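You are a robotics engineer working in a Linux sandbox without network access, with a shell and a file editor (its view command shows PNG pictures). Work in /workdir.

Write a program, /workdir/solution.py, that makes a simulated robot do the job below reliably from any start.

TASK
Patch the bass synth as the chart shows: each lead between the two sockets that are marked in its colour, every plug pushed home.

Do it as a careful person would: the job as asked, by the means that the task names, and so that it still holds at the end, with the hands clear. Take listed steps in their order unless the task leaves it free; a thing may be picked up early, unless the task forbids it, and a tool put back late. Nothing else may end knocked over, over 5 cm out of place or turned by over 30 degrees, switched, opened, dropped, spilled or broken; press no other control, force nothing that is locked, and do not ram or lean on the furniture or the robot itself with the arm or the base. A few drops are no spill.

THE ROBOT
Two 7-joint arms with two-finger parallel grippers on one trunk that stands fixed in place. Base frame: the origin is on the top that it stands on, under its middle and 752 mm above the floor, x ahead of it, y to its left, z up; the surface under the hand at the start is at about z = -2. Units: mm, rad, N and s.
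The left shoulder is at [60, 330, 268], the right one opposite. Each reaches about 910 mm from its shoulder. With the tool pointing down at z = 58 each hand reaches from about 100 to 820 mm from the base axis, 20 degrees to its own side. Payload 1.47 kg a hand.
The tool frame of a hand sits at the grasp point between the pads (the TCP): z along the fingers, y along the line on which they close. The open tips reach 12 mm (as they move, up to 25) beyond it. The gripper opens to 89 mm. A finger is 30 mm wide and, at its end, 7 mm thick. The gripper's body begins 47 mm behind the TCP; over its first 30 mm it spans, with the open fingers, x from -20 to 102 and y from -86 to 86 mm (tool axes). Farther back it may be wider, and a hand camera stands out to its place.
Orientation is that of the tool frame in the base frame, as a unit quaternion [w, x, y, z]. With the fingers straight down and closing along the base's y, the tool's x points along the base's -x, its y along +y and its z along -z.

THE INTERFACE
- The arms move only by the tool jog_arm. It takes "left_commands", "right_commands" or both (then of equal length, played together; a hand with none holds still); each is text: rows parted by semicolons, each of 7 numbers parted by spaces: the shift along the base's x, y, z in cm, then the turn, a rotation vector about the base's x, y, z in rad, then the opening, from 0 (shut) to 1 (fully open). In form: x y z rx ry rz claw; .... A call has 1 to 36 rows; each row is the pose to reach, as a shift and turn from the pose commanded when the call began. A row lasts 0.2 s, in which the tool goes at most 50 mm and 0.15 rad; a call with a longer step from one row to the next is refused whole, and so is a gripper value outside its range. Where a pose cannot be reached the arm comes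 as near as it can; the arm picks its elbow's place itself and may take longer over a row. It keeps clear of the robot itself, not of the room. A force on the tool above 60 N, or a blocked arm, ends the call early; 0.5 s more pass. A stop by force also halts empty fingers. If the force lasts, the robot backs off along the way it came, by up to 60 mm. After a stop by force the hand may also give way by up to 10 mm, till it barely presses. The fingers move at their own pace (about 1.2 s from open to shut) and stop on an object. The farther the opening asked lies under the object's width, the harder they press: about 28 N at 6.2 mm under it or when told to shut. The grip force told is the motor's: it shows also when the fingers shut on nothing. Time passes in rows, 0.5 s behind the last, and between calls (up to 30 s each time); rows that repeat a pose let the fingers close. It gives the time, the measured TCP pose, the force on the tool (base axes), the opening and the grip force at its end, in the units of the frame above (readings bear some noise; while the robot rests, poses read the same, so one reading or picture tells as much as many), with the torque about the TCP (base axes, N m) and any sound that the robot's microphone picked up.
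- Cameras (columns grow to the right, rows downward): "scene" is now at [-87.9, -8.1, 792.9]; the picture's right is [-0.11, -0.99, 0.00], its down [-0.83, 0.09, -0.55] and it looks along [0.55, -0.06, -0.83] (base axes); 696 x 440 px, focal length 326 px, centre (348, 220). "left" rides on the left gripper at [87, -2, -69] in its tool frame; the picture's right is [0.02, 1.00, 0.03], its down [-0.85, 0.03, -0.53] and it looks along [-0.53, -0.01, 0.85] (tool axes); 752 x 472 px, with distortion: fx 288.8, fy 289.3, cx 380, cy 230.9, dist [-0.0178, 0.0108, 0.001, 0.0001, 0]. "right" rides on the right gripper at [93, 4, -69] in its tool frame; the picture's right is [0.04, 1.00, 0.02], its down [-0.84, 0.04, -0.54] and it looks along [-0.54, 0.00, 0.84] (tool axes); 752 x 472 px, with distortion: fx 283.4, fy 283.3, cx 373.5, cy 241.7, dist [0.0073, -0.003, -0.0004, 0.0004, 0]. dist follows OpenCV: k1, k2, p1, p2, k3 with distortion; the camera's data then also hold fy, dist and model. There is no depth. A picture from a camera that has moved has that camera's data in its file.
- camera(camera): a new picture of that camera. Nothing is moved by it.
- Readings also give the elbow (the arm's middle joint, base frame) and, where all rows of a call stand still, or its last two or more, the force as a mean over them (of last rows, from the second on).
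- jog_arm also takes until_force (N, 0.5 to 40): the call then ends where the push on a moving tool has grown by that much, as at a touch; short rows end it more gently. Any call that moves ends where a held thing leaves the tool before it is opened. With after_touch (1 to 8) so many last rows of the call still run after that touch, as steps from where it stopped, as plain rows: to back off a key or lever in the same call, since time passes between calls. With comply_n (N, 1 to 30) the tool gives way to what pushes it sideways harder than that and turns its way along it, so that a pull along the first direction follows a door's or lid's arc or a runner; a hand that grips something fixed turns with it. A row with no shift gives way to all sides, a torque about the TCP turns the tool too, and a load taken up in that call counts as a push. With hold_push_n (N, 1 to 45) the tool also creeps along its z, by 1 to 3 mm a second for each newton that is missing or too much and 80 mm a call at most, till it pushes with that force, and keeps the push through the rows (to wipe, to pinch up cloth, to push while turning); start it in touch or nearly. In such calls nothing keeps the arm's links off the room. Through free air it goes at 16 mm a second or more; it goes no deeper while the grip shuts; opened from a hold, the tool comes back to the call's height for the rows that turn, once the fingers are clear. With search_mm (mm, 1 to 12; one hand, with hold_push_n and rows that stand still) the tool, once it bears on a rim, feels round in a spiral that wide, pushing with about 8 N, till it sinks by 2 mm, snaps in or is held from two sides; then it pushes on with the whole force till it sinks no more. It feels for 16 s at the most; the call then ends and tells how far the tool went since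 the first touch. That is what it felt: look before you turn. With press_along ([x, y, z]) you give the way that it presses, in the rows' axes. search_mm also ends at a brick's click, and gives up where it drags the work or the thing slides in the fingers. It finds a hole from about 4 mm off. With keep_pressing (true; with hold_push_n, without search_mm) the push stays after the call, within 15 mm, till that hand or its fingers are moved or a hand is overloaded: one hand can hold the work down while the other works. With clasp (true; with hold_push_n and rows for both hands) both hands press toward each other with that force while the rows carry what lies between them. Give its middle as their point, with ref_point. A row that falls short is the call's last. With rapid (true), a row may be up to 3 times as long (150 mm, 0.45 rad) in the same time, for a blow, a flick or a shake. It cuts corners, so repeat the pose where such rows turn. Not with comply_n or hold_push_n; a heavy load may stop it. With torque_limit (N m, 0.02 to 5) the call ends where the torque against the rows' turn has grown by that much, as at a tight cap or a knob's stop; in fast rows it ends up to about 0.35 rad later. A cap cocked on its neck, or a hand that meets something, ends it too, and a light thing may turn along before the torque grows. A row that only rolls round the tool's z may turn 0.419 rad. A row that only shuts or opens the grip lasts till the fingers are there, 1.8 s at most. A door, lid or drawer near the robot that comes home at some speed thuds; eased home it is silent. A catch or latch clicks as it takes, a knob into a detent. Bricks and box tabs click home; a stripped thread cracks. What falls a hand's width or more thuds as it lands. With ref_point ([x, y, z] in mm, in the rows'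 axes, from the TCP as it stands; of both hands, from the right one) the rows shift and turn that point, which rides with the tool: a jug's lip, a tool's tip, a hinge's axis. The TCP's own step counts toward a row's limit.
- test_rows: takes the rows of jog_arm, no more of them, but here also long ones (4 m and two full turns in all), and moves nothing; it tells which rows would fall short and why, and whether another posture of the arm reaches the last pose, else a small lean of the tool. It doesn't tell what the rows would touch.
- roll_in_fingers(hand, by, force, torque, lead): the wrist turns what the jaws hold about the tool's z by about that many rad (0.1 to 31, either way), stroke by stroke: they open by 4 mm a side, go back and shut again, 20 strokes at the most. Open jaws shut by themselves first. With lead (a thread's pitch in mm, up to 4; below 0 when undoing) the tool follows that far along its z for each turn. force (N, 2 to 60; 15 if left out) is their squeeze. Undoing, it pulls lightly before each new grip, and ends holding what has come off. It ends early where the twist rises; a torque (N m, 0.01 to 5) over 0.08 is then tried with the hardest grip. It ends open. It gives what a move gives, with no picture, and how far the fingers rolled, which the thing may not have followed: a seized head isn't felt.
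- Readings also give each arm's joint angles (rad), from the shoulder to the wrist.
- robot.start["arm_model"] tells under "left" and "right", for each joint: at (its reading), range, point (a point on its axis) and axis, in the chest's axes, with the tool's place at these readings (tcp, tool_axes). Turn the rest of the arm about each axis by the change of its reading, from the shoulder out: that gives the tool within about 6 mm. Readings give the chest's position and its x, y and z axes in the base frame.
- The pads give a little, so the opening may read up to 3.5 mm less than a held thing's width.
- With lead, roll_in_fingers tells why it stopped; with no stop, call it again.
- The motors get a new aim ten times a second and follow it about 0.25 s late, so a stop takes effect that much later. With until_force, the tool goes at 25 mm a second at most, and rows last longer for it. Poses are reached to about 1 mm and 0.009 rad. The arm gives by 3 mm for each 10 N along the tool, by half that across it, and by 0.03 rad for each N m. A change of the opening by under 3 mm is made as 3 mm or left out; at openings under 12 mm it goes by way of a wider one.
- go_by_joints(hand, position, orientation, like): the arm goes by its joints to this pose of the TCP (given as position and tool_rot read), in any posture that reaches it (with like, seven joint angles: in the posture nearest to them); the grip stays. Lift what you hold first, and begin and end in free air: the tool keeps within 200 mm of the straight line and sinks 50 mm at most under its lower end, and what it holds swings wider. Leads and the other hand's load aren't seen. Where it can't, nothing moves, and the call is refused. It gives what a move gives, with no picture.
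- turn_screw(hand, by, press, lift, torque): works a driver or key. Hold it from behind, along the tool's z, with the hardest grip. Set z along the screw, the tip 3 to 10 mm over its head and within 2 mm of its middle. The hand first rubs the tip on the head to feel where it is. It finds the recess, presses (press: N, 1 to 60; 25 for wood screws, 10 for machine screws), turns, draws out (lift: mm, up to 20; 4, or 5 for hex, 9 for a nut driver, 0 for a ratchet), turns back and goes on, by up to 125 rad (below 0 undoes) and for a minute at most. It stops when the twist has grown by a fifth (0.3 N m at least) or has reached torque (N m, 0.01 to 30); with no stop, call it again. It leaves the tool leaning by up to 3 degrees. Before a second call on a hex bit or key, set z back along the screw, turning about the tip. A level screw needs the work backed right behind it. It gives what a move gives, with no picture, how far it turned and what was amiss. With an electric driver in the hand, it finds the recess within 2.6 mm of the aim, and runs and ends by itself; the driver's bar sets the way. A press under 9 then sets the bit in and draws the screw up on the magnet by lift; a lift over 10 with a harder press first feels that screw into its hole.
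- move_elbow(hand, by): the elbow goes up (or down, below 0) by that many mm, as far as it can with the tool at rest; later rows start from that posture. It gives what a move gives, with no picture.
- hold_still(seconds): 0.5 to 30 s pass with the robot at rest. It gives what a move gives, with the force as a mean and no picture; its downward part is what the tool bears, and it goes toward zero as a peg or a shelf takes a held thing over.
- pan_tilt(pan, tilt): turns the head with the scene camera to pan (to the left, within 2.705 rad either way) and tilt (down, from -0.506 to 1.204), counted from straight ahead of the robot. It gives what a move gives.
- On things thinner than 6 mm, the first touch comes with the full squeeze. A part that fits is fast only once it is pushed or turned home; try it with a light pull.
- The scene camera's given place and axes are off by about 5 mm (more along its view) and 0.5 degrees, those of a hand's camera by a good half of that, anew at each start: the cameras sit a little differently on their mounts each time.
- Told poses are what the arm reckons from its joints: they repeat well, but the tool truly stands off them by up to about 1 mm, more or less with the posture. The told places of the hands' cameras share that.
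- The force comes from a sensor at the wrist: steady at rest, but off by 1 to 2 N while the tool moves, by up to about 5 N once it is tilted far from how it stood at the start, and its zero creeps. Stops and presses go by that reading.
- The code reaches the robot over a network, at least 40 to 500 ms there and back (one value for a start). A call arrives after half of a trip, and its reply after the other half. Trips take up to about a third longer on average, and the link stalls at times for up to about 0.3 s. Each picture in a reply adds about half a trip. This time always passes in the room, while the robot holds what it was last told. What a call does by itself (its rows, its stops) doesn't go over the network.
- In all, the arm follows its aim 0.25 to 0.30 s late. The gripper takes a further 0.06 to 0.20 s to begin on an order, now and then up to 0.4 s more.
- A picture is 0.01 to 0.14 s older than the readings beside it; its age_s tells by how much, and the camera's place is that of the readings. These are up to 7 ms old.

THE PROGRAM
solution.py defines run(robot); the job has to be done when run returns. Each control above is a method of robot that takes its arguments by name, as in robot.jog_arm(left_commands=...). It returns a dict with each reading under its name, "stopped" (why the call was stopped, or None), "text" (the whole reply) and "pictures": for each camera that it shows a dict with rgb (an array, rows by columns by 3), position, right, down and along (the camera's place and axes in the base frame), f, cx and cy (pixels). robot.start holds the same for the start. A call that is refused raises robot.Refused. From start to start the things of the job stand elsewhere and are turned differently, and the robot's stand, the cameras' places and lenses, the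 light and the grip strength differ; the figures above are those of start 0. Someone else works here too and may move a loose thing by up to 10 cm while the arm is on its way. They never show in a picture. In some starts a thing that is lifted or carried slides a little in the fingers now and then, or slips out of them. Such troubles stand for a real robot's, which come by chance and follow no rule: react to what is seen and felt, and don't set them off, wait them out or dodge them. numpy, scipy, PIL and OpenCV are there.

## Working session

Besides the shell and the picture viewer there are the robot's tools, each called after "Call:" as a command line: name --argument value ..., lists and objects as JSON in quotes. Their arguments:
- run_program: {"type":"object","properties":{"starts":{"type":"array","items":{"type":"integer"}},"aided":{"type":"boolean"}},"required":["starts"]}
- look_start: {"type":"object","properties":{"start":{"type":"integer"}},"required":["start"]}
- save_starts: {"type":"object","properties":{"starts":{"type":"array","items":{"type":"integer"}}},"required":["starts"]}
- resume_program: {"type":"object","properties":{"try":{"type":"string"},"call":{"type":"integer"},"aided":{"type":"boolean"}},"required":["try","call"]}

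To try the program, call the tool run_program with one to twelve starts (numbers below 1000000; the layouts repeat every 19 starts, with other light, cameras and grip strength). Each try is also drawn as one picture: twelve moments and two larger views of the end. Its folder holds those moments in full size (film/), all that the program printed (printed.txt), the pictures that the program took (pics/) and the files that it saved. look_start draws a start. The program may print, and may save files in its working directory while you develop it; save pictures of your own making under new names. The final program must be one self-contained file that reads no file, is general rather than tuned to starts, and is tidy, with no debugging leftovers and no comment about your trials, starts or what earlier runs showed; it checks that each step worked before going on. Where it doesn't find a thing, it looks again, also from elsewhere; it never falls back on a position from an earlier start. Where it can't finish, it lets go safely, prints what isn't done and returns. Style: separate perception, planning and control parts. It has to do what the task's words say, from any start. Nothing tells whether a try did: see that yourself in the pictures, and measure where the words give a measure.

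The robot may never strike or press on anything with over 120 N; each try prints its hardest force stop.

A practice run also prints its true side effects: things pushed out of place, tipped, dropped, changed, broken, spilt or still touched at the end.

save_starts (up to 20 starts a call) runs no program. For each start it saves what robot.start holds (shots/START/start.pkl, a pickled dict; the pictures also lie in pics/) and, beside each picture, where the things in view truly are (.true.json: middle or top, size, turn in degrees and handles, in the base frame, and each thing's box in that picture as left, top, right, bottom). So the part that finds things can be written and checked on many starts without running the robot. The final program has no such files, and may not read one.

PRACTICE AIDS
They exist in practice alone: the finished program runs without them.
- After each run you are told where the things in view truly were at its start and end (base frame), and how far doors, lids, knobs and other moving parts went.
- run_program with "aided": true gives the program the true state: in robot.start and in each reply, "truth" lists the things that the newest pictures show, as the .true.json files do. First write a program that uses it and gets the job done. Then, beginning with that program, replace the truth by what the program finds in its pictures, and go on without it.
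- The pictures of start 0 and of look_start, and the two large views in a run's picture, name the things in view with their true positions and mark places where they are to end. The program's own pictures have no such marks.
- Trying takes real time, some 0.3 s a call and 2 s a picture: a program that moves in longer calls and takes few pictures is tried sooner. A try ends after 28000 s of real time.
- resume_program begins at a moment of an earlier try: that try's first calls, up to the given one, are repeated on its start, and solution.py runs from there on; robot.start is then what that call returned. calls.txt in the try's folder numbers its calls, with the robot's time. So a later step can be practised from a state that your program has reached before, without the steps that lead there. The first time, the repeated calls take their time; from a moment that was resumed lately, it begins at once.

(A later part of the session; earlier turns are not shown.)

Call:
run_program --starts '[0,2,5,7,8,11]' --aided true

```text
start 0: the program ran to its end; ended at 1726 s after 823 calls; force stops 0; side effects: none; picture: runs/015_start0/film.png
truly, at the start (base frame, mm): red patch lead middle [561.0, -459.0, 4.0]; red jack plug middle [467.0, -547.0, 5.0], turned -56.0 degrees; red jack plug middle [444.0, -513.0, 5.0], turned -56.0 degrees; yellow patch lead middle [577.0, -353.0, 3.0]; yellow jack plug middle [455.0, -305.0, 5.0], turned -126.0 degrees; yellow jack plug middle [480.0, -271.0, 5.0], turned -128.0 degrees; green patch lead middle [522.0, -392.0, 2.0]; green jack plug middle [396.0, -422.0, 5.0], turned -88.0 degrees; green jack plug middle [394.0, -382.0, 5.0], turned -87.0 degrees; blue patch lead middle [364.0, 285.0, 1.0];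 blue jack plug middle [399.0, 161.0, 5.0], turned 4.0 degrees; blue jack plug middle [357.0, 158.0, 5.0], turned 2.0 degrees; orange patch lead middle [444.0, 286.0, 1.0]; orange jack plug middle [473.0, 160.0, 5.0], turned 1.0 degrees; orange jack plug middle [431.0, 159.0, 5.0], turned -1.0 degrees; purple patch lead middle [578.0, 285.0, 1.0]
truly, at the end (base frame, mm): red patch lead middle [412.0, 140.0, 99.0]; red jack plug middle [447.0, 99.0, 65.0], turned -18.0 degrees; red jack plug middle [442.0, 218.0, 65.0], turned 16.0 degrees; yellow patch lead middle [562.0, 130.0, 145.0]; yellow jack plug middle [501.0, 181.0, 65.0], turned 54.0 degrees; yellow jack plug middle [505.0, 102.0, 65.0], turned -51.0 degrees; green patch lead middle [551.0, -110.0, 11.0]; green jack plug middle [663.0, -59.0, 5.0], turned -167.0 degrees; green jack plug middle [490.0, -268.0, 5.0], turned -10.0 degrees; blue patch lead middle [278.0, 385.0, 1.0]; blue jack plug middle [305.0, 235.0, 5.0], turned 13.0 degrees; orange patch lead middle [601.0, 44.0, 20.0]; orange jack plug middle [689.0, -49.0, 5.0], turned -146.0 degrees; orange jack plug middle [559.0, -7.0, 5.0], turned 70.0 degrees; purple patch lead middle [368.0, 25.0, 71.0]; purple jack plug middle [492.0, 131.0, 68.0], turned 167.0 degrees
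yellow lead: no yellow plug hangs under the hand
yellow done 126 266.0
red done 211 458.0
green lead: the fingers did not close on the green plug alone
green lead: the fingers did not close on the green plug alone
green lead: the fingers did not close on the green plug alone
green lead: the fingers did not close on the green plug alone
green lead: the fingers did not close on the green plug alone
green NOT DONE 325 726.6
orange lead: the fingers did not close on the orange plug alone
orange lead: the fingers did not close on the orange plug alone
orange lead: the fingers did not close on the orange plug alone
orange lead: the fingers did not close on the orange plug alone
orange lead: the fingers did not close on the orange plug alone
orange NOT DONE 461 1105.8
blue lead: something is in the way above the plug
blue lead: no plug shows that a hand can take
blue lead: no plug shows that a hand can take
blue lead: no plug shows that a hand can take
blue lead: no plug shows that a hand can take
blue NOT DONE 714 1462.4
purple lead: the purple plug sticks in its socket
purple lead: the purple plug sticks in its socket
purple lead: the purple plug sticks in its socket
purple lead: the fingers did not close on the purple plug alone
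purple lead: the fingers did not close on the purple plug alone
purple NOT DONE 823 1725.9
real 3231 s, cpu 116 s

start 2: the program ran to its end; ended at 1653 s after 954 calls; force stops 1, the hardest at 60 N; side effects: synth yellow lead a on the floor; synth yellow lead b on the floor; synth purple lead a on the floor; synth purple lead b on the floor; synth yellow lead a was dropped, not set down; picture: runs/015_start2/film.png
truly, at the start (base frame, mm): red patch lead middle [632.0, -335.0, -2.0]; red jack plug middle [507.0, -357.0, 2.0], turned -92.0 degrees; red jack plug middle [508.0, -316.0, 2.0], turned -93.0 degrees; yellow patch lead middle [579.0, -130.0, 6.0]; yellow jack plug middle [463.0, -183.0, 2.0], turned -76.0 degrees; yellow jack plug middle [454.0, -145.0, 2.0], turned -76.0 degrees; green patch lead middle [547.0, -247.0, -2.0]; green jack plug middle [425.0, -286.0, 2.0], turned -84.0 degrees; green jack plug middle [421.0, -245.0, 2.0], turned -86.0 degrees; blue patch lead middle [355.0, 400.0, -2.0]; blue jack plug middle [379.0, 275.0, 2.0], turned -1.0 degrees; blue jack plug middle [338.0, 275.0, 2.0], turned -3.0 degrees; orange patch lead middle [428.0, 443.0, -2.0]; orange jack plug middle [451.0, 318.0, 2.0], turned -2.0 degrees; orange jack plug middle [410.0, 319.0, 2.0], turned -3.0 degrees; purple patch lead middle [596.0, 445.0, -2.0]
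truly, at the end (base frame, mm): red patch lead middle [642.0, -39.0, 28.0]; red jack plug middle [652.0, -177.0, 2.0], turned -141.0 degrees; red jack plug middle [589.0, 57.0, 60.0], turned -41.0 degrees; yellow jack plug middle [468.0, 1361.0, -748.0], turned -151.0 degrees; green patch lead middle [678.0, 204.0, 90.0]; green jack plug middle [596.0, 108.0, 60.0], turned 158.0 degrees; green jack plug middle [603.0, 212.0, 58.0], turned -17.0 degrees; blue patch lead middle [613.0, 348.0, 73.0]; blue jack plug middle [562.0, 275.0, 58.0], turned -22.0 degrees; blue jack plug middle [509.0, 312.0, 2.0], turned -75.0 degrees; orange patch lead middle [615.0, 262.0, 85.0]; orange jack plug middle [582.0, 244.0, 58.0], turned -27.0 degrees; orange jack plug middle [557.0, 183.0, 58.0], turned -81.0 degrees; bass synth middle [568.0, 145.0, 32.0], turned 123.0 degrees
yellow lead: the synth has moved
yellow lead: the fingers did not close on the yellow plug alone
yellow lead: the fingers did not close on the yellow plug alone
yellow lead: the fingers did not close on the yellow plug alone
yellow lead: the fingers did not close on the yellow plug alone
yellow NOT DONE 127 254.3
red lead: the red plug sticks in its socket
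red lead: the red plug sticks in its socket
red lead: no red plug hangs under the hand
red lead: no red plug hangs under the hand
red lead: no red plug hangs under the hand
red NOT DONE 248 514.5
green lead: the green plug did not find its hole
green lead: the fingers did not close on the green plug alone
green lead: the fingers did not close on the green plug alone
green lead: the fingers did not close on the green plug alone
green lead: the fingers did not close on the green plug alone
green NOT DONE 387 796.3
orange done 498 1009.6
blue lead: the blue plug did not find its hole
blue lead: the fingers did not close on the blue plug alone
blue lead: the fingers did not close on the blue plug alone
blue lead: the fingers did not close on the blue plug alone
blue lead: the fingers did not close on the blue plug alone
blue NOT DONE 632 1286.5
purple lead: no plug shows that a hand can take
purple lead: no plug shows that a hand can take
purple lead: no plug shows that a hand can take
purple lead: no plug shows that a hand can take
purple lead: no plug shows that a hand can take
purple NOT DONE 954 1653.0
real 3012 s, cpu 76 s

start 5: the program ran to its end; ended at 1246 s after 633 calls; force stops 0; side effects: none; picture: runs/015_start5/film.png
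truly, at the start (base frame, mm): red patch lead middle [554.0, -383.0, 4.0]; red jack plug middle [450.0, -460.0, 6.0], turned -62.0 degrees; red jack plug middle [431.0, -425.0, 6.0], turned -62.0 degrees; yellow patch lead middle [557.0, -276.0, 2.0]; yellow jack plug middle [426.0, -280.0, 6.0], turned -101.0 degrees; yellow jack plug middle [433.0, -240.0, 6.0], turned -102.0 degrees; green patch lead middle [555.0, -336.0, 5.0]; green jack plug middle [429.0, -373.0, 6.0], turned -86.0 degrees; green jack plug middle [426.0, -332.0, 6.0], turned -86.0 degrees; blue patch lead middle [322.0, 317.0, 2.0]; blue jack plug middle [374.0, 195.0, 6.0], turned 5.0 degrees; blue jack plug middle [330.0, 192.0, 6.0], turned 3.0 degrees; orange patch lead middle [404.0, 356.0, 2.0]; orange jack plug middle [443.0, 231.0, 6.0], turned 5.0 degrees; orange jack plug middle [401.0, 226.0, 6.0], turned 3.0 degrees; purple patch lead middle [456.0, 313.0, 7.0]
truly, at the end (base frame, mm): red patch lead middle [480.0, -102.0, 74.0]; red jack plug middle [505.0, -89.0, 75.0], turned -114.0 degrees; red jack plug middle [566.0, 20.0, 71.0], turned 132.0 degrees; yellow patch lead middle [572.0, -84.0, 95.0]; yellow jack plug middle [558.0, -92.0, 69.0], turned -36.0 degrees; yellow jack plug middle [550.0, -9.0, 69.0], turned -12.0 degrees; green patch lead middle [434.0, -230.0, 33.0]; green jack plug middle [496.0, -274.0, 6.0], turned 139.0 degrees; green jack plug middle [539.0, -104.0, 74.0], turned 134.0 degrees; blue patch lead middle [497.0, 427.0, 3.0]; blue jack plug middle [552.0, 306.0, 7.0], turned 18.0 degrees; blue jack plug middle [526.0, 311.0, 6.0], turned 22.0 degrees; orange patch lead middle [552.0, 145.0, 104.0]; orange jack plug middle [538.0, 115.0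, 69.0], turned -37.0 degrees; orange jack plug middle [482.0, 68.0, 69.0], turned -83.0 degrees; purple patch lead middle [510.0, -3.0, 107.0]
yellow done 123 250.9
red lead: the synth has moved
red lead: the fingers did not close on the red plug alone
red lead: the fingers did not close on the red plug alone
red lead: the fingers did not close on the red plug alone
red lead: the fingers did not close on the red plug alone
red NOT DONE 228 465.4
green lead: no green plug hangs under the hand
green lead: no green plug hangs under the hand
green lead: no green plug hangs under the hand
green lead: no green plug hangs under the hand
green lead: no green plug hangs under the hand
green NOT DONE 317 631.7
orange lead: the orange plug is not where it was seen
orange done 454 896.5
blue lead: no blue plug hangs under the hand
blue lead: the fingers did not close on the blue plug alone
blue lead: no blue plug hangs under the hand
blue lead: no blue plug hangs under the hand
blue lead: no blue plug hangs under the hand
blue NOT DONE 544 1059.2
purple done 633 1245.6
real 3149 s, cpu 62 s

start 7: the program ran to its end; ended at 1433 s after 663 calls; force stops 1, the hardest at 74 N; side effects: synth green lead b was dropped, not set down; picture: runs/015_start7/film.png
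truly, at the start (base frame, mm): red patch lead middle [447.0, -612.0, 3.0]; red jack plug middle [324.0, -569.0, 7.0], turned -121.0 degrees; red jack plug middle [344.0, -534.0, 7.0], turned -122.0 degrees; yellow patch lead middle [459.0, -415.0, 3.0]; yellow jack plug middle [337.0, -371.0, 7.0], turned -123.0 degrees; yellow jack plug middle [357.0, -335.0, 7.0], turned -123.0 degrees; green patch lead middle [527.0, -461.0, 6.0]; green jack plug middle [409.0, -473.0, 7.0], turned -99.0 degrees; green jack plug middle [391.0, -456.0, 7.0], turned -86.0 degrees; blue patch lead middle [395.0, 244.0, 3.0]; blue jack plug middle [410.0, 115.0, 7.0], turned -5.0 degrees; blue jack plug middle [370.0, 118.0, 7.0], turned -6.0 degrees; orange patch lead middle [463.0, 239.0, 3.0]; orange jack plug middle [478.0, 109.0, 7.0], turned -5.0 degrees; orange jack plug middle [437.0, 112.0, 7.0], turned -6.0 degrees; purple patch lead middle [561.0, 257.0, 3.0]
truly, at the end (base frame, mm): red patch lead middle [538.0, -169.0, 58.0]; red jack plug middle [537.0, -289.0, 11.0], turned 107.0 degrees; red jack plug middle [636.0, -134.0, 15.0], turned -112.0 degrees; yellow patch lead middle [608.0, -138.0, 117.0]; yellow jack plug middle [537.0, -95.0, 69.0], turned 87.0 degrees; yellow jack plug middle [546.0, -177.0, 69.0], turned -19.0 degrees; green patch lead middle [596.0, 250.0, 7.0]; green jack plug middle [576.0, 177.0, 7.0], turned 55.0 degrees; green jack plug middle [513.0, 167.0, 9.0], turned -33.0 degrees; blue patch lead middle [588.0, -71.0, 83.0]; blue jack plug middle [481.0, -70.0, 71.0], turned -34.0 degrees; blue jack plug middle [579.0, -198.0, 71.0], turned -138.0 degrees; orange patch lead middle [545.0, 57.0, 64.0]; orange jack plug middle [468.0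, -20.0, 81.0], turned 40.0 degrees; orange jack plug middle [505.0, 224.0, 8.0], turned -144.0 degrees; purple patch lead middle [558.0, -81.0, 112.0]
yellow done 116 222.6
red lead: the synth has moved
red lead: something is in the way above the socket
red lead: something is in the way above the socket
red lead: the fingers did not close on the red plug alone
red lead: the fingers did not close on the red plug alone
red NOT DONE 207 427.8
green lead: the fingers did not close on the green plug alone
green lead: the left arm found no way
green lead: the left arm found no way
green lead: the left arm found no way
green lead: the green lead slipped out of the fingers
green NOT DONE 283 578.8
orange lead: the orange plug sticks in its socket
orange lead: the orange plug sticks in its socket
orange lead: the orange plug sticks in its socket
orange lead: the orange plug sticks in its socket
orange lead: the orange plug sticks in its socket
orange NOT DONE 417 875.2
blue lead: the blue plug did not find its hole
blue lead: the blue plug did not find its hole
blue lead: the blue plug did not find its hole
blue lead: no blue plug hangs under the hand
blue lead: no blue plug hangs under the hand
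blue NOT DONE 528 1148.9
purple lead: the purple plug did not find its hole
purple lead: the fingers did not close on the purple plug alone
purple lead: the fingers did not close on the purple plug alone
purple lead: the fingers did not close on the purple plug alone
purple lead: the fingers did not close on the purple plug alone
purple NOT DONE 663 1432.6
real 3803 s, cpu 78 s

start 8: the program ran to its end; ended at 1863 s after 856 calls; force stops 0; side effects: none; picture: runs/015_start8/film.png
truly, at the start (base frame, mm): red patch lead middle [549.0, -287.0, 3.0]; red jack plug middle [420.0, -290.0, 6.0], turned -101.0 degrees; red jack plug middle [428.0, -249.0, 6.0], turned -102.0 degrees; yellow patch lead middle [575.0, -89.0, 3.0]; yellow jack plug middle [447.0, -98.0, 6.0], turned -98.0 degrees; yellow jack plug middle [453.0, -58.0, 6.0], turned -99.0 degrees; green patch lead middle [543.0, -166.0, 3.0]; green jack plug middle [416.0, -186.0, 6.0], turned -93.0 degrees; green jack plug middle [419.0, -144.0, 6.0], turned -95.0 degrees; blue patch lead middle [368.0, 547.0, 2.0]; blue jack plug middle [373.0, 419.0, 6.0], turned -9.0 degrees; blue jack plug middle [332.0, 425.0, 6.0], turned -11.0 degrees; orange patch lead middle [417.0, 537.0, 5.0]; orange jack plug middle [452.0, 414.0, 6.0], turned 4.0 degrees; orange jack plug middle [412.0, 411.0, 6.0], turned 4.0 degrees; purple patch lead middle [622.0, 493.0, 3.0]
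truly, at the end (base frame, mm): red patch lead middle [494.0, 7.0, 100.0]; red jack plug middle [440.0, 84.0, 72.0], turned 65.0 degrees; red jack plug middle [419.0, -30.0, 66.0], turned -43.0 degrees; yellow patch lead middle [342.0, 23.0, 29.0]; yellow jack plug middle [428.0, -122.0, 6.0], turned -170.0 degrees; yellow jack plug middle [440.0, 59.0, 68.0], turned 61.0 degrees; green patch lead middle [526.0, 62.0, 94.0]; green jack plug middle [433.0, 46.0, 66.0], turned 68.0 degrees; green jack plug middle [501.0, 112.0, 65.0], turned -56.0 degrees; blue patch lead middle [405.0, 281.0, 50.0]; blue jack plug middle [485.0, 358.0, 7.0], turned -18.0 degrees; blue jack plug middle [504.0, 193.0, 67.0], turned 65.0 degrees; orange patch lead middle [399.0, 195.0, 85.0]; orange jack plug middle [446.0, 121.0, 70.0], turned -142.0 degrees; orange jack plug middle [457.0, 307.0, 11.0], turned -116.0 degrees; purple patch lead middle [523.0, 58.0, 75.0]
yellow lead: something is in the way above the socket
yellow lead: something is in the way above the socket
yellow lead: something is in the way above the socket
yellow lead: no yellow plug hangs under the hand
yellow lead: no yellow plug hangs under the hand
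yellow NOT DONE 123 271.5
red lead: the red plug is not home yet
red lead: the red plug is not home yet
red lead: the red plug is not home yet
red lead: the red plug is not home yet
red lead: the red plug is not home yet
red NOT DONE 388 729.9
green lead: no green plug hangs under the hand
green lead: the green plug did not find its hole
green lead: the green plug did not find its hole
green lead: the synth has moved
green done 536 1056.8
orange lead: something is in the way above the socket
orange lead: something is in the way above the socket
orange lead: something is in the way above the socket
orange lead: the orange plug did not find its hole
orange lead: the synth has moved
orange NOT DONE 658 1413.4
blue lead: the left arm found no way
blue lead: the left arm found no way
blue lead: the left arm found no way
blue lead: the left arm found no way
blue lead: the left arm found no way
blue NOT DONE 718 1546.5
purple lead: no purple plug hangs under the hand
purple lead: no purple plug hangs under the hand
purple lead: no purple plug hangs under the hand
purple lead: the fingers did not close on the purple plug alone
purple lead: the fingers did not close on the purple plug alone
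purple NOT DONE 856 1862.2
real 4738 s, cpu 73 s

start 11: the program ran to its end; ended at 1806 s after 764 calls; force stops 0; side effects: none; picture: runs/015_start11/film.png
truly, at the start (base frame, mm): red patch lead middle [543.0, -577.0, -5.0]; red jack plug middle [416.0, -574.0, -1.0], turned -103.0 degrees; red jack plug middle [425.0, -534.0, -1.0], turned -105.0 degrees; yellow patch lead middle [513.0, -379.0, -5.0]; yellow jack plug middle [387.0, -393.0, -1.0], turned -96.0 degrees; yellow jack plug middle [391.0, -352.0, -1.0], turned -97.0 degrees; green patch lead middle [487.0, -447.0, -4.0]; green jack plug middle [361.0, -467.0, -1.0], turned -93.0 degrees; green jack plug middle [363.0, -425.0, -1.0], turned -94.0 degrees; blue patch lead middle [362.0, 190.0, -5.0]; blue jack plug middle [384.0, 64.0, -1.0], turned -2.0 degrees; blue jack plug middle [342.0, 66.0, -1.0], turned -4.0 degrees; orange patch lead middle [445.0, 240.0, -4.0]; orange jack plug middle [460.0, 114.0, -1.0], turned -3.0 degrees; orange jack plug middle [418.0, 116.0, -1.0], turned -6.0 degrees; purple patch lead middle [509.0, 214.0, -4.0]
truly, at the end (base frame, mm): red patch lead middle [412.0, -256.0, 78.0]; red jack plug middle [427.0, -273.0, 55.0], turned -56.0 degrees; red jack plug middle [447.0, -162.0, 55.0], turned 6.0 degrees; yellow patch lead middle [429.0, -282.0, 72.0]; yellow jack plug middle [441.0, -351.0, -1.0], turned 85.0 degrees; yellow jack plug middle [494.0, -208.0, 68.0], turned -54.0 degrees; green patch lead middle [388.0, -270.0, 82.0]; green jack plug middle [441.0, -365.0, 3.0], turned 107.0 degrees; green jack plug middle [440.0, -198.0, 67.0], turned 5.0 degrees; blue patch lead middle [543.0, -45.0, 67.0]; blue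 jack plug middle [505.0, -49.0, 58.0], turned -42.0 degrees; blue jack plug middle [460.0, -88.0, 55.0], turned -105.0 degrees; orange patch lead middle [548.0, -81.0, 88.0]; orange jack plug middle [513.0, -97.0, 55.0], turned -53.0 degrees; orange jack plug middle [453.0, -125.0, 55.0], turned -110.0 degrees; purple patch lead middle [465.0, -183.0, 118.0]
yellow lead: something is in the way above the socket
yellow lead: something is in the way above the socket
yellow lead: something is in the way above the socket
yellow lead: something is in the way above the socket
yellow lead: something is in the way above the socket
yellow NOT DONE 138 333.9
red lead: no red plug hangs under the hand
red lead: the red plug did not find its hole
red lead: the red plug did not find its hole
red done 264 601.1
green lead: the green plug did not find its hole
green lead: the green plug did not find its hole
green lead: the green plug did not find its hole
green lead: no green plug hangs under the hand
green lead: something is in the way above the socket
green NOT DONE 390 923.1
orange done 484 1133.6
blue lead: the blue plug did not find its hole
blue lead: the blue plug is not home yet
blue lead: the fingers did not close on the blue plug alone
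blue lead: the fingers did not close on the blue plug alone
blue lead: the fingers did not close on the blue plug alone
blue NOT DONE 631 1457.4
purple lead: the purple plug did not find its hole
purple lead: the purple plug did not find its hole
purple lead: the purple plug did not find its hole
purple lead: no purple plug hangs under the hand
purple lead: the purple plug did not find its hole
purple NOT DONE 764 1805.7
real 5790 s, cpu 65 s
```

```bash
cd /workdir && ls && wc -l src/*.py && cat src/00_head.py src/20_kin.py
```

```text
__pycache__
build.sh
ed.py
exp
lib.py
mk.sh
mont.py
off.py
pics
runs
shots
solution.py
src
src_old1
start0
t1.py
t2.py
t3.py
t4.py
t5.py
t6.py
tl.py
v
  186 src/00_head.py
  140 src/10_view.py
  195 src/11_panel.py
   84 src/12_chart.py
  164 src/13_plugs.py
  231 src/20_kin.py
  126 src/21_plan.py
  118 src/30_arm.py
   78 src/40_survey.py
  180 src/50_hand.py
  137 src/60_job.py
 1639 total
"""Patch the bass synth as its chart shows.

The hands first survey the panel and read the chart.  For each lead, one hand
then picks up a plug and lifts it until the other plug hangs free.  The second
hand takes that one out of the air and feels it into its socket; the first hand
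does the same with its own.  Once both plugs stand, they are pushed home.

Units are mm, N and degrees, except for joint angles (rad).
"""
import itertools
from contextlib import suppress
from dataclasses import dataclass, field, replace

import cv2
import numpy as np
from scipy import ndimage
from scipy.linalg import block_diag
from scipy.optimize import least_squares, linear_sum_assignment
from scipy.spatial import cKDTree
from scipy.spatial.transform import Rotation

SIDES = {"left": 1, "right": -1}
HUES = {"red": 2, "orange": 24, "yellow": 46, "green": 141, "blue": 215, "purple": 270}

# Proportions of the synth and its leads at scale 1; the scale is measured.
# Panel coordinates start amid the sockets: v toward the front, u along the rows.
SOCKETS = list(itertools.product(range(2), range(7)))
SOCKET_VU = np.array([[58.0 * (row - 0.5), 40.0 * (col - 3)] for row, col in SOCKETS])
KNOB_VU = np.array([[-107.0, 55.0 * k] for k in range(-2, 3)])
RING_RADIUS, KNOB_RADIUS, KNOB_HEIGHT = 9.0, 13.0, 22.0
CASE_BACK, CASE_FRONT, CASE_HALF, CASE_HEIGHT = -152.0, 70.0, 162.0, 62.0
CHEEK_WIDTH, CHEEK_RISE = 12.0, 4.0
PIN, BARREL, SLEEVE, BARREL_RADIUS = 30.0, 28.0, 12.0, 7.0
CORD, DETENT = 375.0, 12.0

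FULL_OPENING = 89.0
FINGER_HALF = 15.0


class Setback(Exception):
    """A step did not work; the job goes on from what is seen next."""


# ------------------------------------------------------------------ geometry

X, Y, Z = np.eye(3)


def norm(v):
    return np.linalg.norm(v, axis=-1)


def unit(v):
    v = np.asarray(v, float)
    return v / np.maximum(norm(v), 1e-9)[..., None]


def turn(axis, degrees):
    return Rotation.from_rotvec(unit(axis) * np.radians(degrees)).as_matrix()


def rotvec(matrix):
    return Rotation.from_matrix(matrix).as_rotvec()


def heading(degrees):
    angle = np.radians(degrees)
    return np.stack([np.cos(angle), np.sin(angle), 0 * angle], -1)


def azimuth(v):
    return np.degrees(np.arctan2(v[..., 1], v[..., 0]))


def wrap(degrees):
    return (degrees + 180) % 360 - 180


def ramp(value, low, high):
    return np.clip((value - low) / (high - low), 0, 1)


def attitude(facing, tilt):
    """Tool axes with the camera's side toward `facing` and the fingers swung that way by `tilt`."""
    return turn(Z, facing - 180) @ turn(Y, tilt) @ np.diag([-1.0, 1.0, -1.0])


@dataclass
class Pose:
    p: np.ndarray
    R: np.ndarray

    def shifted(self, by):
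        return Pose(self.p + by, self.R)

    def to_base(self, points):
        return points @ self.R.T + self.p

    def to_local(self, points):
        return (points - self.p) @ self.R

    def toward(self, other, share):
        step = Rotation.from_rotvec(rotvec(other.R @ self.R.T) * share).as_matrix()
        return Pose(self.p + (other.p - self.p) * share, step @ self.R)


@dataclass
class Plug:
    """The middle of a plug's barrel and the direction of its pin."""
    centre: np.ndarray
    axis: np.ndarray
    quality: float = 0.0

    def to_base(self, pose):
        return Plug(pose.to_base(self.centre), pose.R @ self.axis, self.quality)

    def to_local(self, pose):
        return Plug(pose.to_local(self.centre), self.axis @ pose.R, self.quality)


@dataclass
class Synth:
    origin: np.ndarray
    yaw: float
    scale: float

    @property
    def frame(self):
        return Pose(self.origin, turn(Z, self.yaw))

    def point(self, vu, height=0.0):
        vu = np.asarray(vu, float)
        local = np.concatenate([vu, np.full(vu.shape[:-1] + (1,), height)], -1)
        return self.frame.to_base(local * self.scale)

    def socket(self, name):
        return self.point(SOCKET_VU[SOCKETS.index(name)])

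    def upright(self, name, gap):
        """A plug over the named socket, with that gap under its barrel."""
        return Plug(self.socket(name) + (gap + self.scale * BARREL / 2) * Z, -Z)

    def outside(self, points):
        """Level distance from the case's outline, negative within it."""
        local = self.frame.to_local(points)
        dv = abs(local[..., 0] - self.scale * (CASE_FRONT + CASE_BACK) / 2)
        dv = dv - self.scale * (CASE_FRONT - CASE_BACK) / 2
        return corner_distance(dv, abs(local[..., 1]) - self.scale * CASE_HALF)

    def hides(self, points, eye):
        """Whether the case stands between the points and the eye."""
        top = self.origin[2] + CHEEK_RISE * self.scale
        share = np.clip((top - points[..., 2:]) / (eye[2] - points[..., 2:]), 0, 1)
        crossed = [self.outside(points + part * share * (eye - points)) < 0 for part in (0.5, 1)]
        return (points[..., 2] < self.origin[2]) & (crossed[0] | crossed[1])


def corner_distance(a, b):
    """Signed distance from the region where two distances, square to each other, are negative."""
    return np.hypot(np.maximum(a, 0), np.maximum(b, 0)) + np.minimum(np.maximum(a, b), 0)


def fingertip(opening):
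    """How far the fingers reach beyond the TCP."""
    return 24.5 - 12.5 * (max(opening - 20, 0) / 69) ** 2


def hand_parts(opening):
    """The hand as convex blocks, each between two rectangles (x0, x1, y0, y1, z) of the tool frame."""
    half, tip = opening / 2, fingertip(opening)
    blocks = []
    for s in (1, -1):
        blocks += [
            [(-15, 15, s * half, s * (half + 7), tip), (-15, 15, s * half, s * (half + 7), tip - 40)],
            [(-9, 9, s * half, s * (half + 13), tip - 8), (-15, 15, s * half, s * (half + 14), tip - 40)],
            [(-15, 15, s * (half + 3), s * (half + 19), tip - 40), (-15, 15, s * 12, s * (half + 19), -47)],
            [(-7, 7, s * (half + 8), s * (half + 19), tip - 44), (-7, 7, s * 30, s * (66 + half / 2.2), -45)],
            [(-7, 7, s * 30, s * (66 + half / 2.2), -45), (-7, 7, s * 30, s * (52 + half / 1.3), -72)]]
    blocks += [
        [(-29, 29, -54, 54, -47), (-40, 40, -52, 52, -160)],
        [(-39, 39, -39, 55, -160), (-39, 39, -39, 55, -200)],
        [(-60, -30, -16, 16, -83), (-60, -30, -16, 16, -123)],
        [(92, 104, -17, 17, -64), (74, 117, -17, 17, -84)],
        [(74, 117, -17, 17, -84), (30, 45, -6, 6, -130)]]
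    return [np.array([[[[x, y, z] for x in (x0, x1)] for y in (y0, y1)] for x0, x1, y0, y1, z in block], float)
            for block in blocks]


# ------------------------------------------------------------------ planning

class Kinematics:
    """One arm's joints; all methods take many postures at once."""

    LINK_RADII = np.repeat([65.0, 65.0, 60.0, 55.0, 52.0, 45.0, 72.0, 38.0], 4)

    def __init__(self, model, chest):
        self.rest = np.array(model["at"])
        self.low, self.high = np.array(model["range"]).T
        self.points = chest.to_base(np.array(model["point"]))
        self.axes = unit(model["axis"]) @ chest.R.T
        tool_axes = Rotation.from_matrix(np.array(model["tool_axes"]).T).as_matrix()
        self.tool = Pose(chest.to_base(np.array(model["tcp"])), chest.R @ tool_axes)

    def forward(self, q):
        """TCP positions, tool axes, and the points and axes of the joints."""
        R, t = np.tile(np.eye(3), (len(q), 1, 1)), np.zeros((len(q), 3))
        points, axes = [], []
        for angle, point, axis in zip((q - self.rest).T, self.points, self.axes):
            points.append(R @ point + t)
            axes.append(R @ axis)
            R = R @ Rotation.from_rotvec(angle[:, None] * axis).as_matrix()
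            t = points[-1] - R @ point
        return R @ self.tool.p + t, R @ self.tool.R, np.stack(points, 1), np.stack(axes, 1)

    def solve(self, poses, q, rounds=40):
        """Postures near q, and with its roll of the upper arm, that reach the poses; and whether each does."""
        goal_p, goal_R = np.array([pose.p for pose in poses]), np.array([pose.R for pose in poses])
        seed = q
        for left in range(rounds, 0, -1):
            p, R, points, axes = self.forward(q)
            error = np.c_[(goal_p - p) / 300, rotvec(goal_R @ R.transpose(0, 2, 1))]
            effect = np.concatenate([np.cross(axes, p[:, None] - points) / 300, axes], 2)
            crowded = np.maximum(q - self.high + 0.45, 0) + np.minimum(q - self.low - 0.45, 0)
            wish = (-0.6 * crowded + 0.3 * (seed - q) * (np.arange(7) == 2)) * (left > 6)
            rest = error - np.einsum("nij,ni->nj", effect, wish)
            gram = effect.transpose(0, 2, 1) @ effect + 2e-3 * np.eye(6)
            step = wish + (effect @ np.linalg.solve(gram, rest[..., None]))[..., 0]
            step /= np.maximum(abs(step).max(1, keepdims=True) / 0.4, 1)
            q = np.clip(q + step, self.low + 0.12, self.high - 0.12)
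        return q, (norm(error) < 0.004) & (q[:, 3] > 0.6)

    def seeds(self, pose, rolls):
        """Rough postures for the pose; rolling the upper arm turns the shoulder's housing elsewhere."""
        swing = np.radians(azimuth(pose.p - 200 * pose.R[:, 2] - self.points[0])) * self.axes[0, 2]
        return [[swing - roll, 0.2 * np.cos(roll), roll, 1.9, twist, 1.1, spin]
                for roll in rolls for twist in (-0.7, 0.7) for spin in (-2.2, 0, 2.2) if roll == 0 or swing < 0.3]

    def links(self, q):
        """Centres of the balls of LINK_RADII that cover the arm; the last four are the shoulder's housing."""
        _, R, points, axes = self.forward(q)
        shoulder, upper, elbow, wrist, flange = (points[:, k] for k in (0, 2, 3, 5, 6))
        along = np.einsum("ni,ni->n", elbow - wrist, axes[:, 4])[:, None] * axes[:, 4]
        chain = [(2 * shoulder + upper) / 3, upper, elbow, wrist + 0.7 * along, wrist, flange - 97 * R[..., 2], flange]
        housing = shoulder - 72 * np.sign(shoulder[:, 1:2]) * axes[:, 1]
        rise = unit(upper - shoulder)
        pairs = list(zip(chain, chain[1:])) + [(wrist, wrist), (housing - 40 * rise, housing + 120 * rise)]
        return np.stack([a + (b - a) * share for a, b in pairs for share in (0.25, 0.5, 0.75, 1)], 1)

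    def strain(self, q):
        """How awkward postures are: near a joint's end, stretched, or with the elbow swung aside."""
        room = np.minimum(q - self.low, self.high - q).min(-1)
        aside = 0.25 * abs(q[..., 2]) + 2 * abs(np.sin(q[..., 1]) * np.sin(q[..., 2]))
        return 4 * np.maximum(0.4 - room, 0) + 2 * np.maximum(1 - q[..., 3], 0) + aside


def joint_distance(a, b):
    return norm((a - b) * [1, 1, 1, 1, 0.7, 0.7, 0.7])


def hand_points(opening, coarse=False):
    """Points all over the hand's surface, densest on the fingers."""
    points = []
    for block in hand_parts(opening):
        spacing = 35 if coarse else 5 if block[..., 2].max() > 0 else 12
        ticks = [np.linspace(0, 1, 2 + int(norm(np.diff(block, axis=k)).max() / spacing)) for k in range(3)]
        shares = np.array([s for s in itertools.product(*ticks) if 0 in s or 1 in s])
        weights = np.stack([1 - shares, shares], -1)
        points.append(np.einsum("ni,nj,nk,ijkd->nd", *weights.transpose(1, 0, 2), block))
    return np.concatenate(points)


HAND_OUTLINE, HAND_SURFACE = hand_points(50, coarse=True), hand_points(24)
ABOVE_CORDS = 170.0


@dataclass
class World:
    """What is known of the work place; `filled` are the sockets with a plug in them, `home` or not."""
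    table: float
    synth: Synth = None
    chart: Chart = None
    filled: set = field(default_factory=set)
    home: set = field(default_factory=set)

    @property
    def scale(self):
        return self.synth.scale

    def floor(self, points):
        """Height of the table or the panel, whichever lies under the points."""
        return np.where(self.synth.outside(points) < 0, self.synth.origin[2], self.table)

    def distance(self, points):
        """Distance from the synth, its knobs, the plugs standing in it and the chart."""
        synth, scale = self.synth, self.scale
        local = synth.frame.to_local(points)
        outside = synth.outside(points)
        cheeks = np.maximum(outside, scale * (CASE_HALF - CHEEK_WIDTH) - abs(local[..., 1]))
        least = np.minimum(corner_distance(outside, local[..., 2] + 5),
                           corner_distance(cheeks, local[..., 2] - scale * CHEEK_RISE))
        plugs = SOCKET_VU[[SOCKETS.index(name) for name in self.filled]]
        for places, radius, height in ((KNOB_VU, KNOB_RADIUS + 3, KNOB_HEIGHT + 3),
                                       (plugs, BARREL_RADIUS, BARREL + SLEEVE)):
            if len(places):
                level = cKDTree(places * scale).query(local[..., :2])[0] - radius * scale
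                least = np.minimum(least, corner_distance(level, local[..., 2] - height * scale))
        if self.chart is not None:
            least = np.minimum(least, self.chart.distance(points) - 12)
        return least

    def room(self, pose, socket=None):
        """The clearance of a hand that works down among the things, on the plug in that socket if one is named."""
        points = pose.to_base(HAND_SURFACE)
        others = replace(self, filled=self.filled - {socket})
        return min(others.distance(points).min(), points[:, 2].min() - self.table + 5)

    def headroom(self, points):
        """Distance from all that a hand in passing keeps clear of, arching cords included."""
        least = np.minimum(self.distance(points), points[..., 2] - self.table - 30)
        if self.filled:
            over = points[..., 2] - self.table - (ABOVE_CORDS - 35)
            least = np.minimum(least, corner_distance(self.synth.outside(points) - 30, over))
        return least


@dataclass
class Course:
    """Poses that an arm can pass through in a row, with its postures at the two ends."""
    poses: list
    first: np.ndarray
    last: np.ndarray
    cost: float
    detail: object


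class Planner:
    """Finds postures and ways for one arm."""

    def __init__(self, side, kinematics, world):
        self.sign, self.kinematics, self.world = SIDES[side], kinematics, world
        self.other_arm = None

    def arm_clearance(self, q):
        """The clearance of the arm, and that of its shoulder's housing, which may come close to the chart."""
        links = self.kinematics.links(q)
        distance = np.minimum(self.world.distance(links), links[..., 2] - self.world.table)
        distance = np.minimum(distance, self.other_arm.distance(links) - 20)
        distance -= Kinematics.LINK_RADII
        return distance[:, :-4].min(1), distance[:, -4:].min(1)

    def courses(self, options):
        """All ways for the arm to follow the options, each (poses, cost, detail) with as many poses."""
        chart = self.world.chart
        rolls = (0, -0.6, -2.6) if chart and chart.distance(self.kinematics.points[0]) < 135 else (0,)
        trials = [(option, seed) for option in options for seed in self.kinematics.seeds(option[0][-1], rolls)]
        if not trials:
            return []
        q, postures, works = np.array([seed for _, seed in trials]), [], True
        for k in reversed(range(len(options[0][0]))):
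            q, reached = self.kinematics.solve([option[0][k] for option, _ in trials], q, 14 if postures else 40)
            works = works & reached & (abs(q - postures[-1]).max(1) < 1.2 if postures else True)
            postures.append(q)
        clearance, housing = np.min([self.arm_clearance(q) for q in postures], 0)
        effort = self.kinematics.strain(np.array(postures)).max(0)
        effort += 1.5 * ramp(clearance, 45, 5) + 3 * ramp(housing, 6, -4)
        found, known = [], set()
        for k in np.flatnonzero(works & (clearance > 5)):
            poses, cost, detail = trials[k][0]
            key = (id(poses), *np.round(postures[0][k] / 0.4))
            if key not in known:
                known.add(key)
                found.append(Course(poses, postures[-1][k], postures[0][k], cost + effort[k], detail))
        return found

    def passable(self, start, end, tether, strict):
        """Whether the joints can go straight from one posture to the other."""
        q = np.linspace(start, end, 16)
        p, R, _, _ = self.kinematics.forward(q)
        if tether is not None and norm(p - tether[0]).max() > max(tether[1], *norm(p[[0, -1]] - tether[0])):
            return False
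        if norm(p - np.linspace(p[0], p[-1], 16)).max() > 170 or p[:, 2].min() < p[[0, -1], 2].min() - 40:
            return False
        clearance, housing = self.arm_clearance(q)
        if strict and housing.min() < min(0, housing[0], housing[-1]):
            return False
        hand = HAND_OUTLINE @ R.transpose(0, 2, 1) + p[:, None]
        clearance = np.minimum(clearance, np.minimum(self.world.headroom(hand), self.other_arm.distance(hand)).min(1))
        wanted = np.minimum(20, np.minimum(clearance[0] - 3 + np.arange(16), clearance[-1] + 12 - np.arange(16)))
        return (clearance >= wanted).all()

    def route(self, start, end, tether, strict):
        """Postures to pass between two others, or None; a tether (point, length) limits the way."""
        if self.passable(start, end, tether, strict):
            return []
        between = np.linspace(start, end, 5)
        p, R, _, _ = self.kinematics.forward(between)
        routes = []
        for lift, line in itertools.product((0, 40, 90, 160), (np.linspace(p[0], p[-1], 5), p)):
            q, reached = self.kinematics.solve([Pose(a + lift * Z, b) for a, b in zip(line, R)], between, 20)
            if tether is not None:
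                reached &= norm(line + lift * Z - tether[0]) < tether[1]
            routes += [list(q[stops]) for stops in ([2], [1, 3], [1, 2, 3], [0, 2, 4]) if reached[stops].all()]
        for stops in sorted(routes, key=len):
            if all(self.passable(a, b, tether, strict) for a, b in zip([start] + stops, stops + [end])):
                return stops
        return None

    def viewpoints(self, target, distances, facings, tilts):
        """Poses that put the target amid the free part of the picture; earlier choices are preferred."""
        options = []
        for choice in itertools.product(enumerate(distances), enumerate(facings), enumerate(tilts)):
            ranks, (distance, facing, tilt) = zip(*choice)
            R = attitude(facing, tilt)
            pose = Pose(target - R @ [90 - 0.29 * distance, 0, 0.956 * distance - 69], R)
            if self.world.headroom(pose.to_base(HAND_OUTLINE)).min() > 20:
                options.append(([pose], 0.5 * sum(ranks), None))
        return self.courses(options)
```

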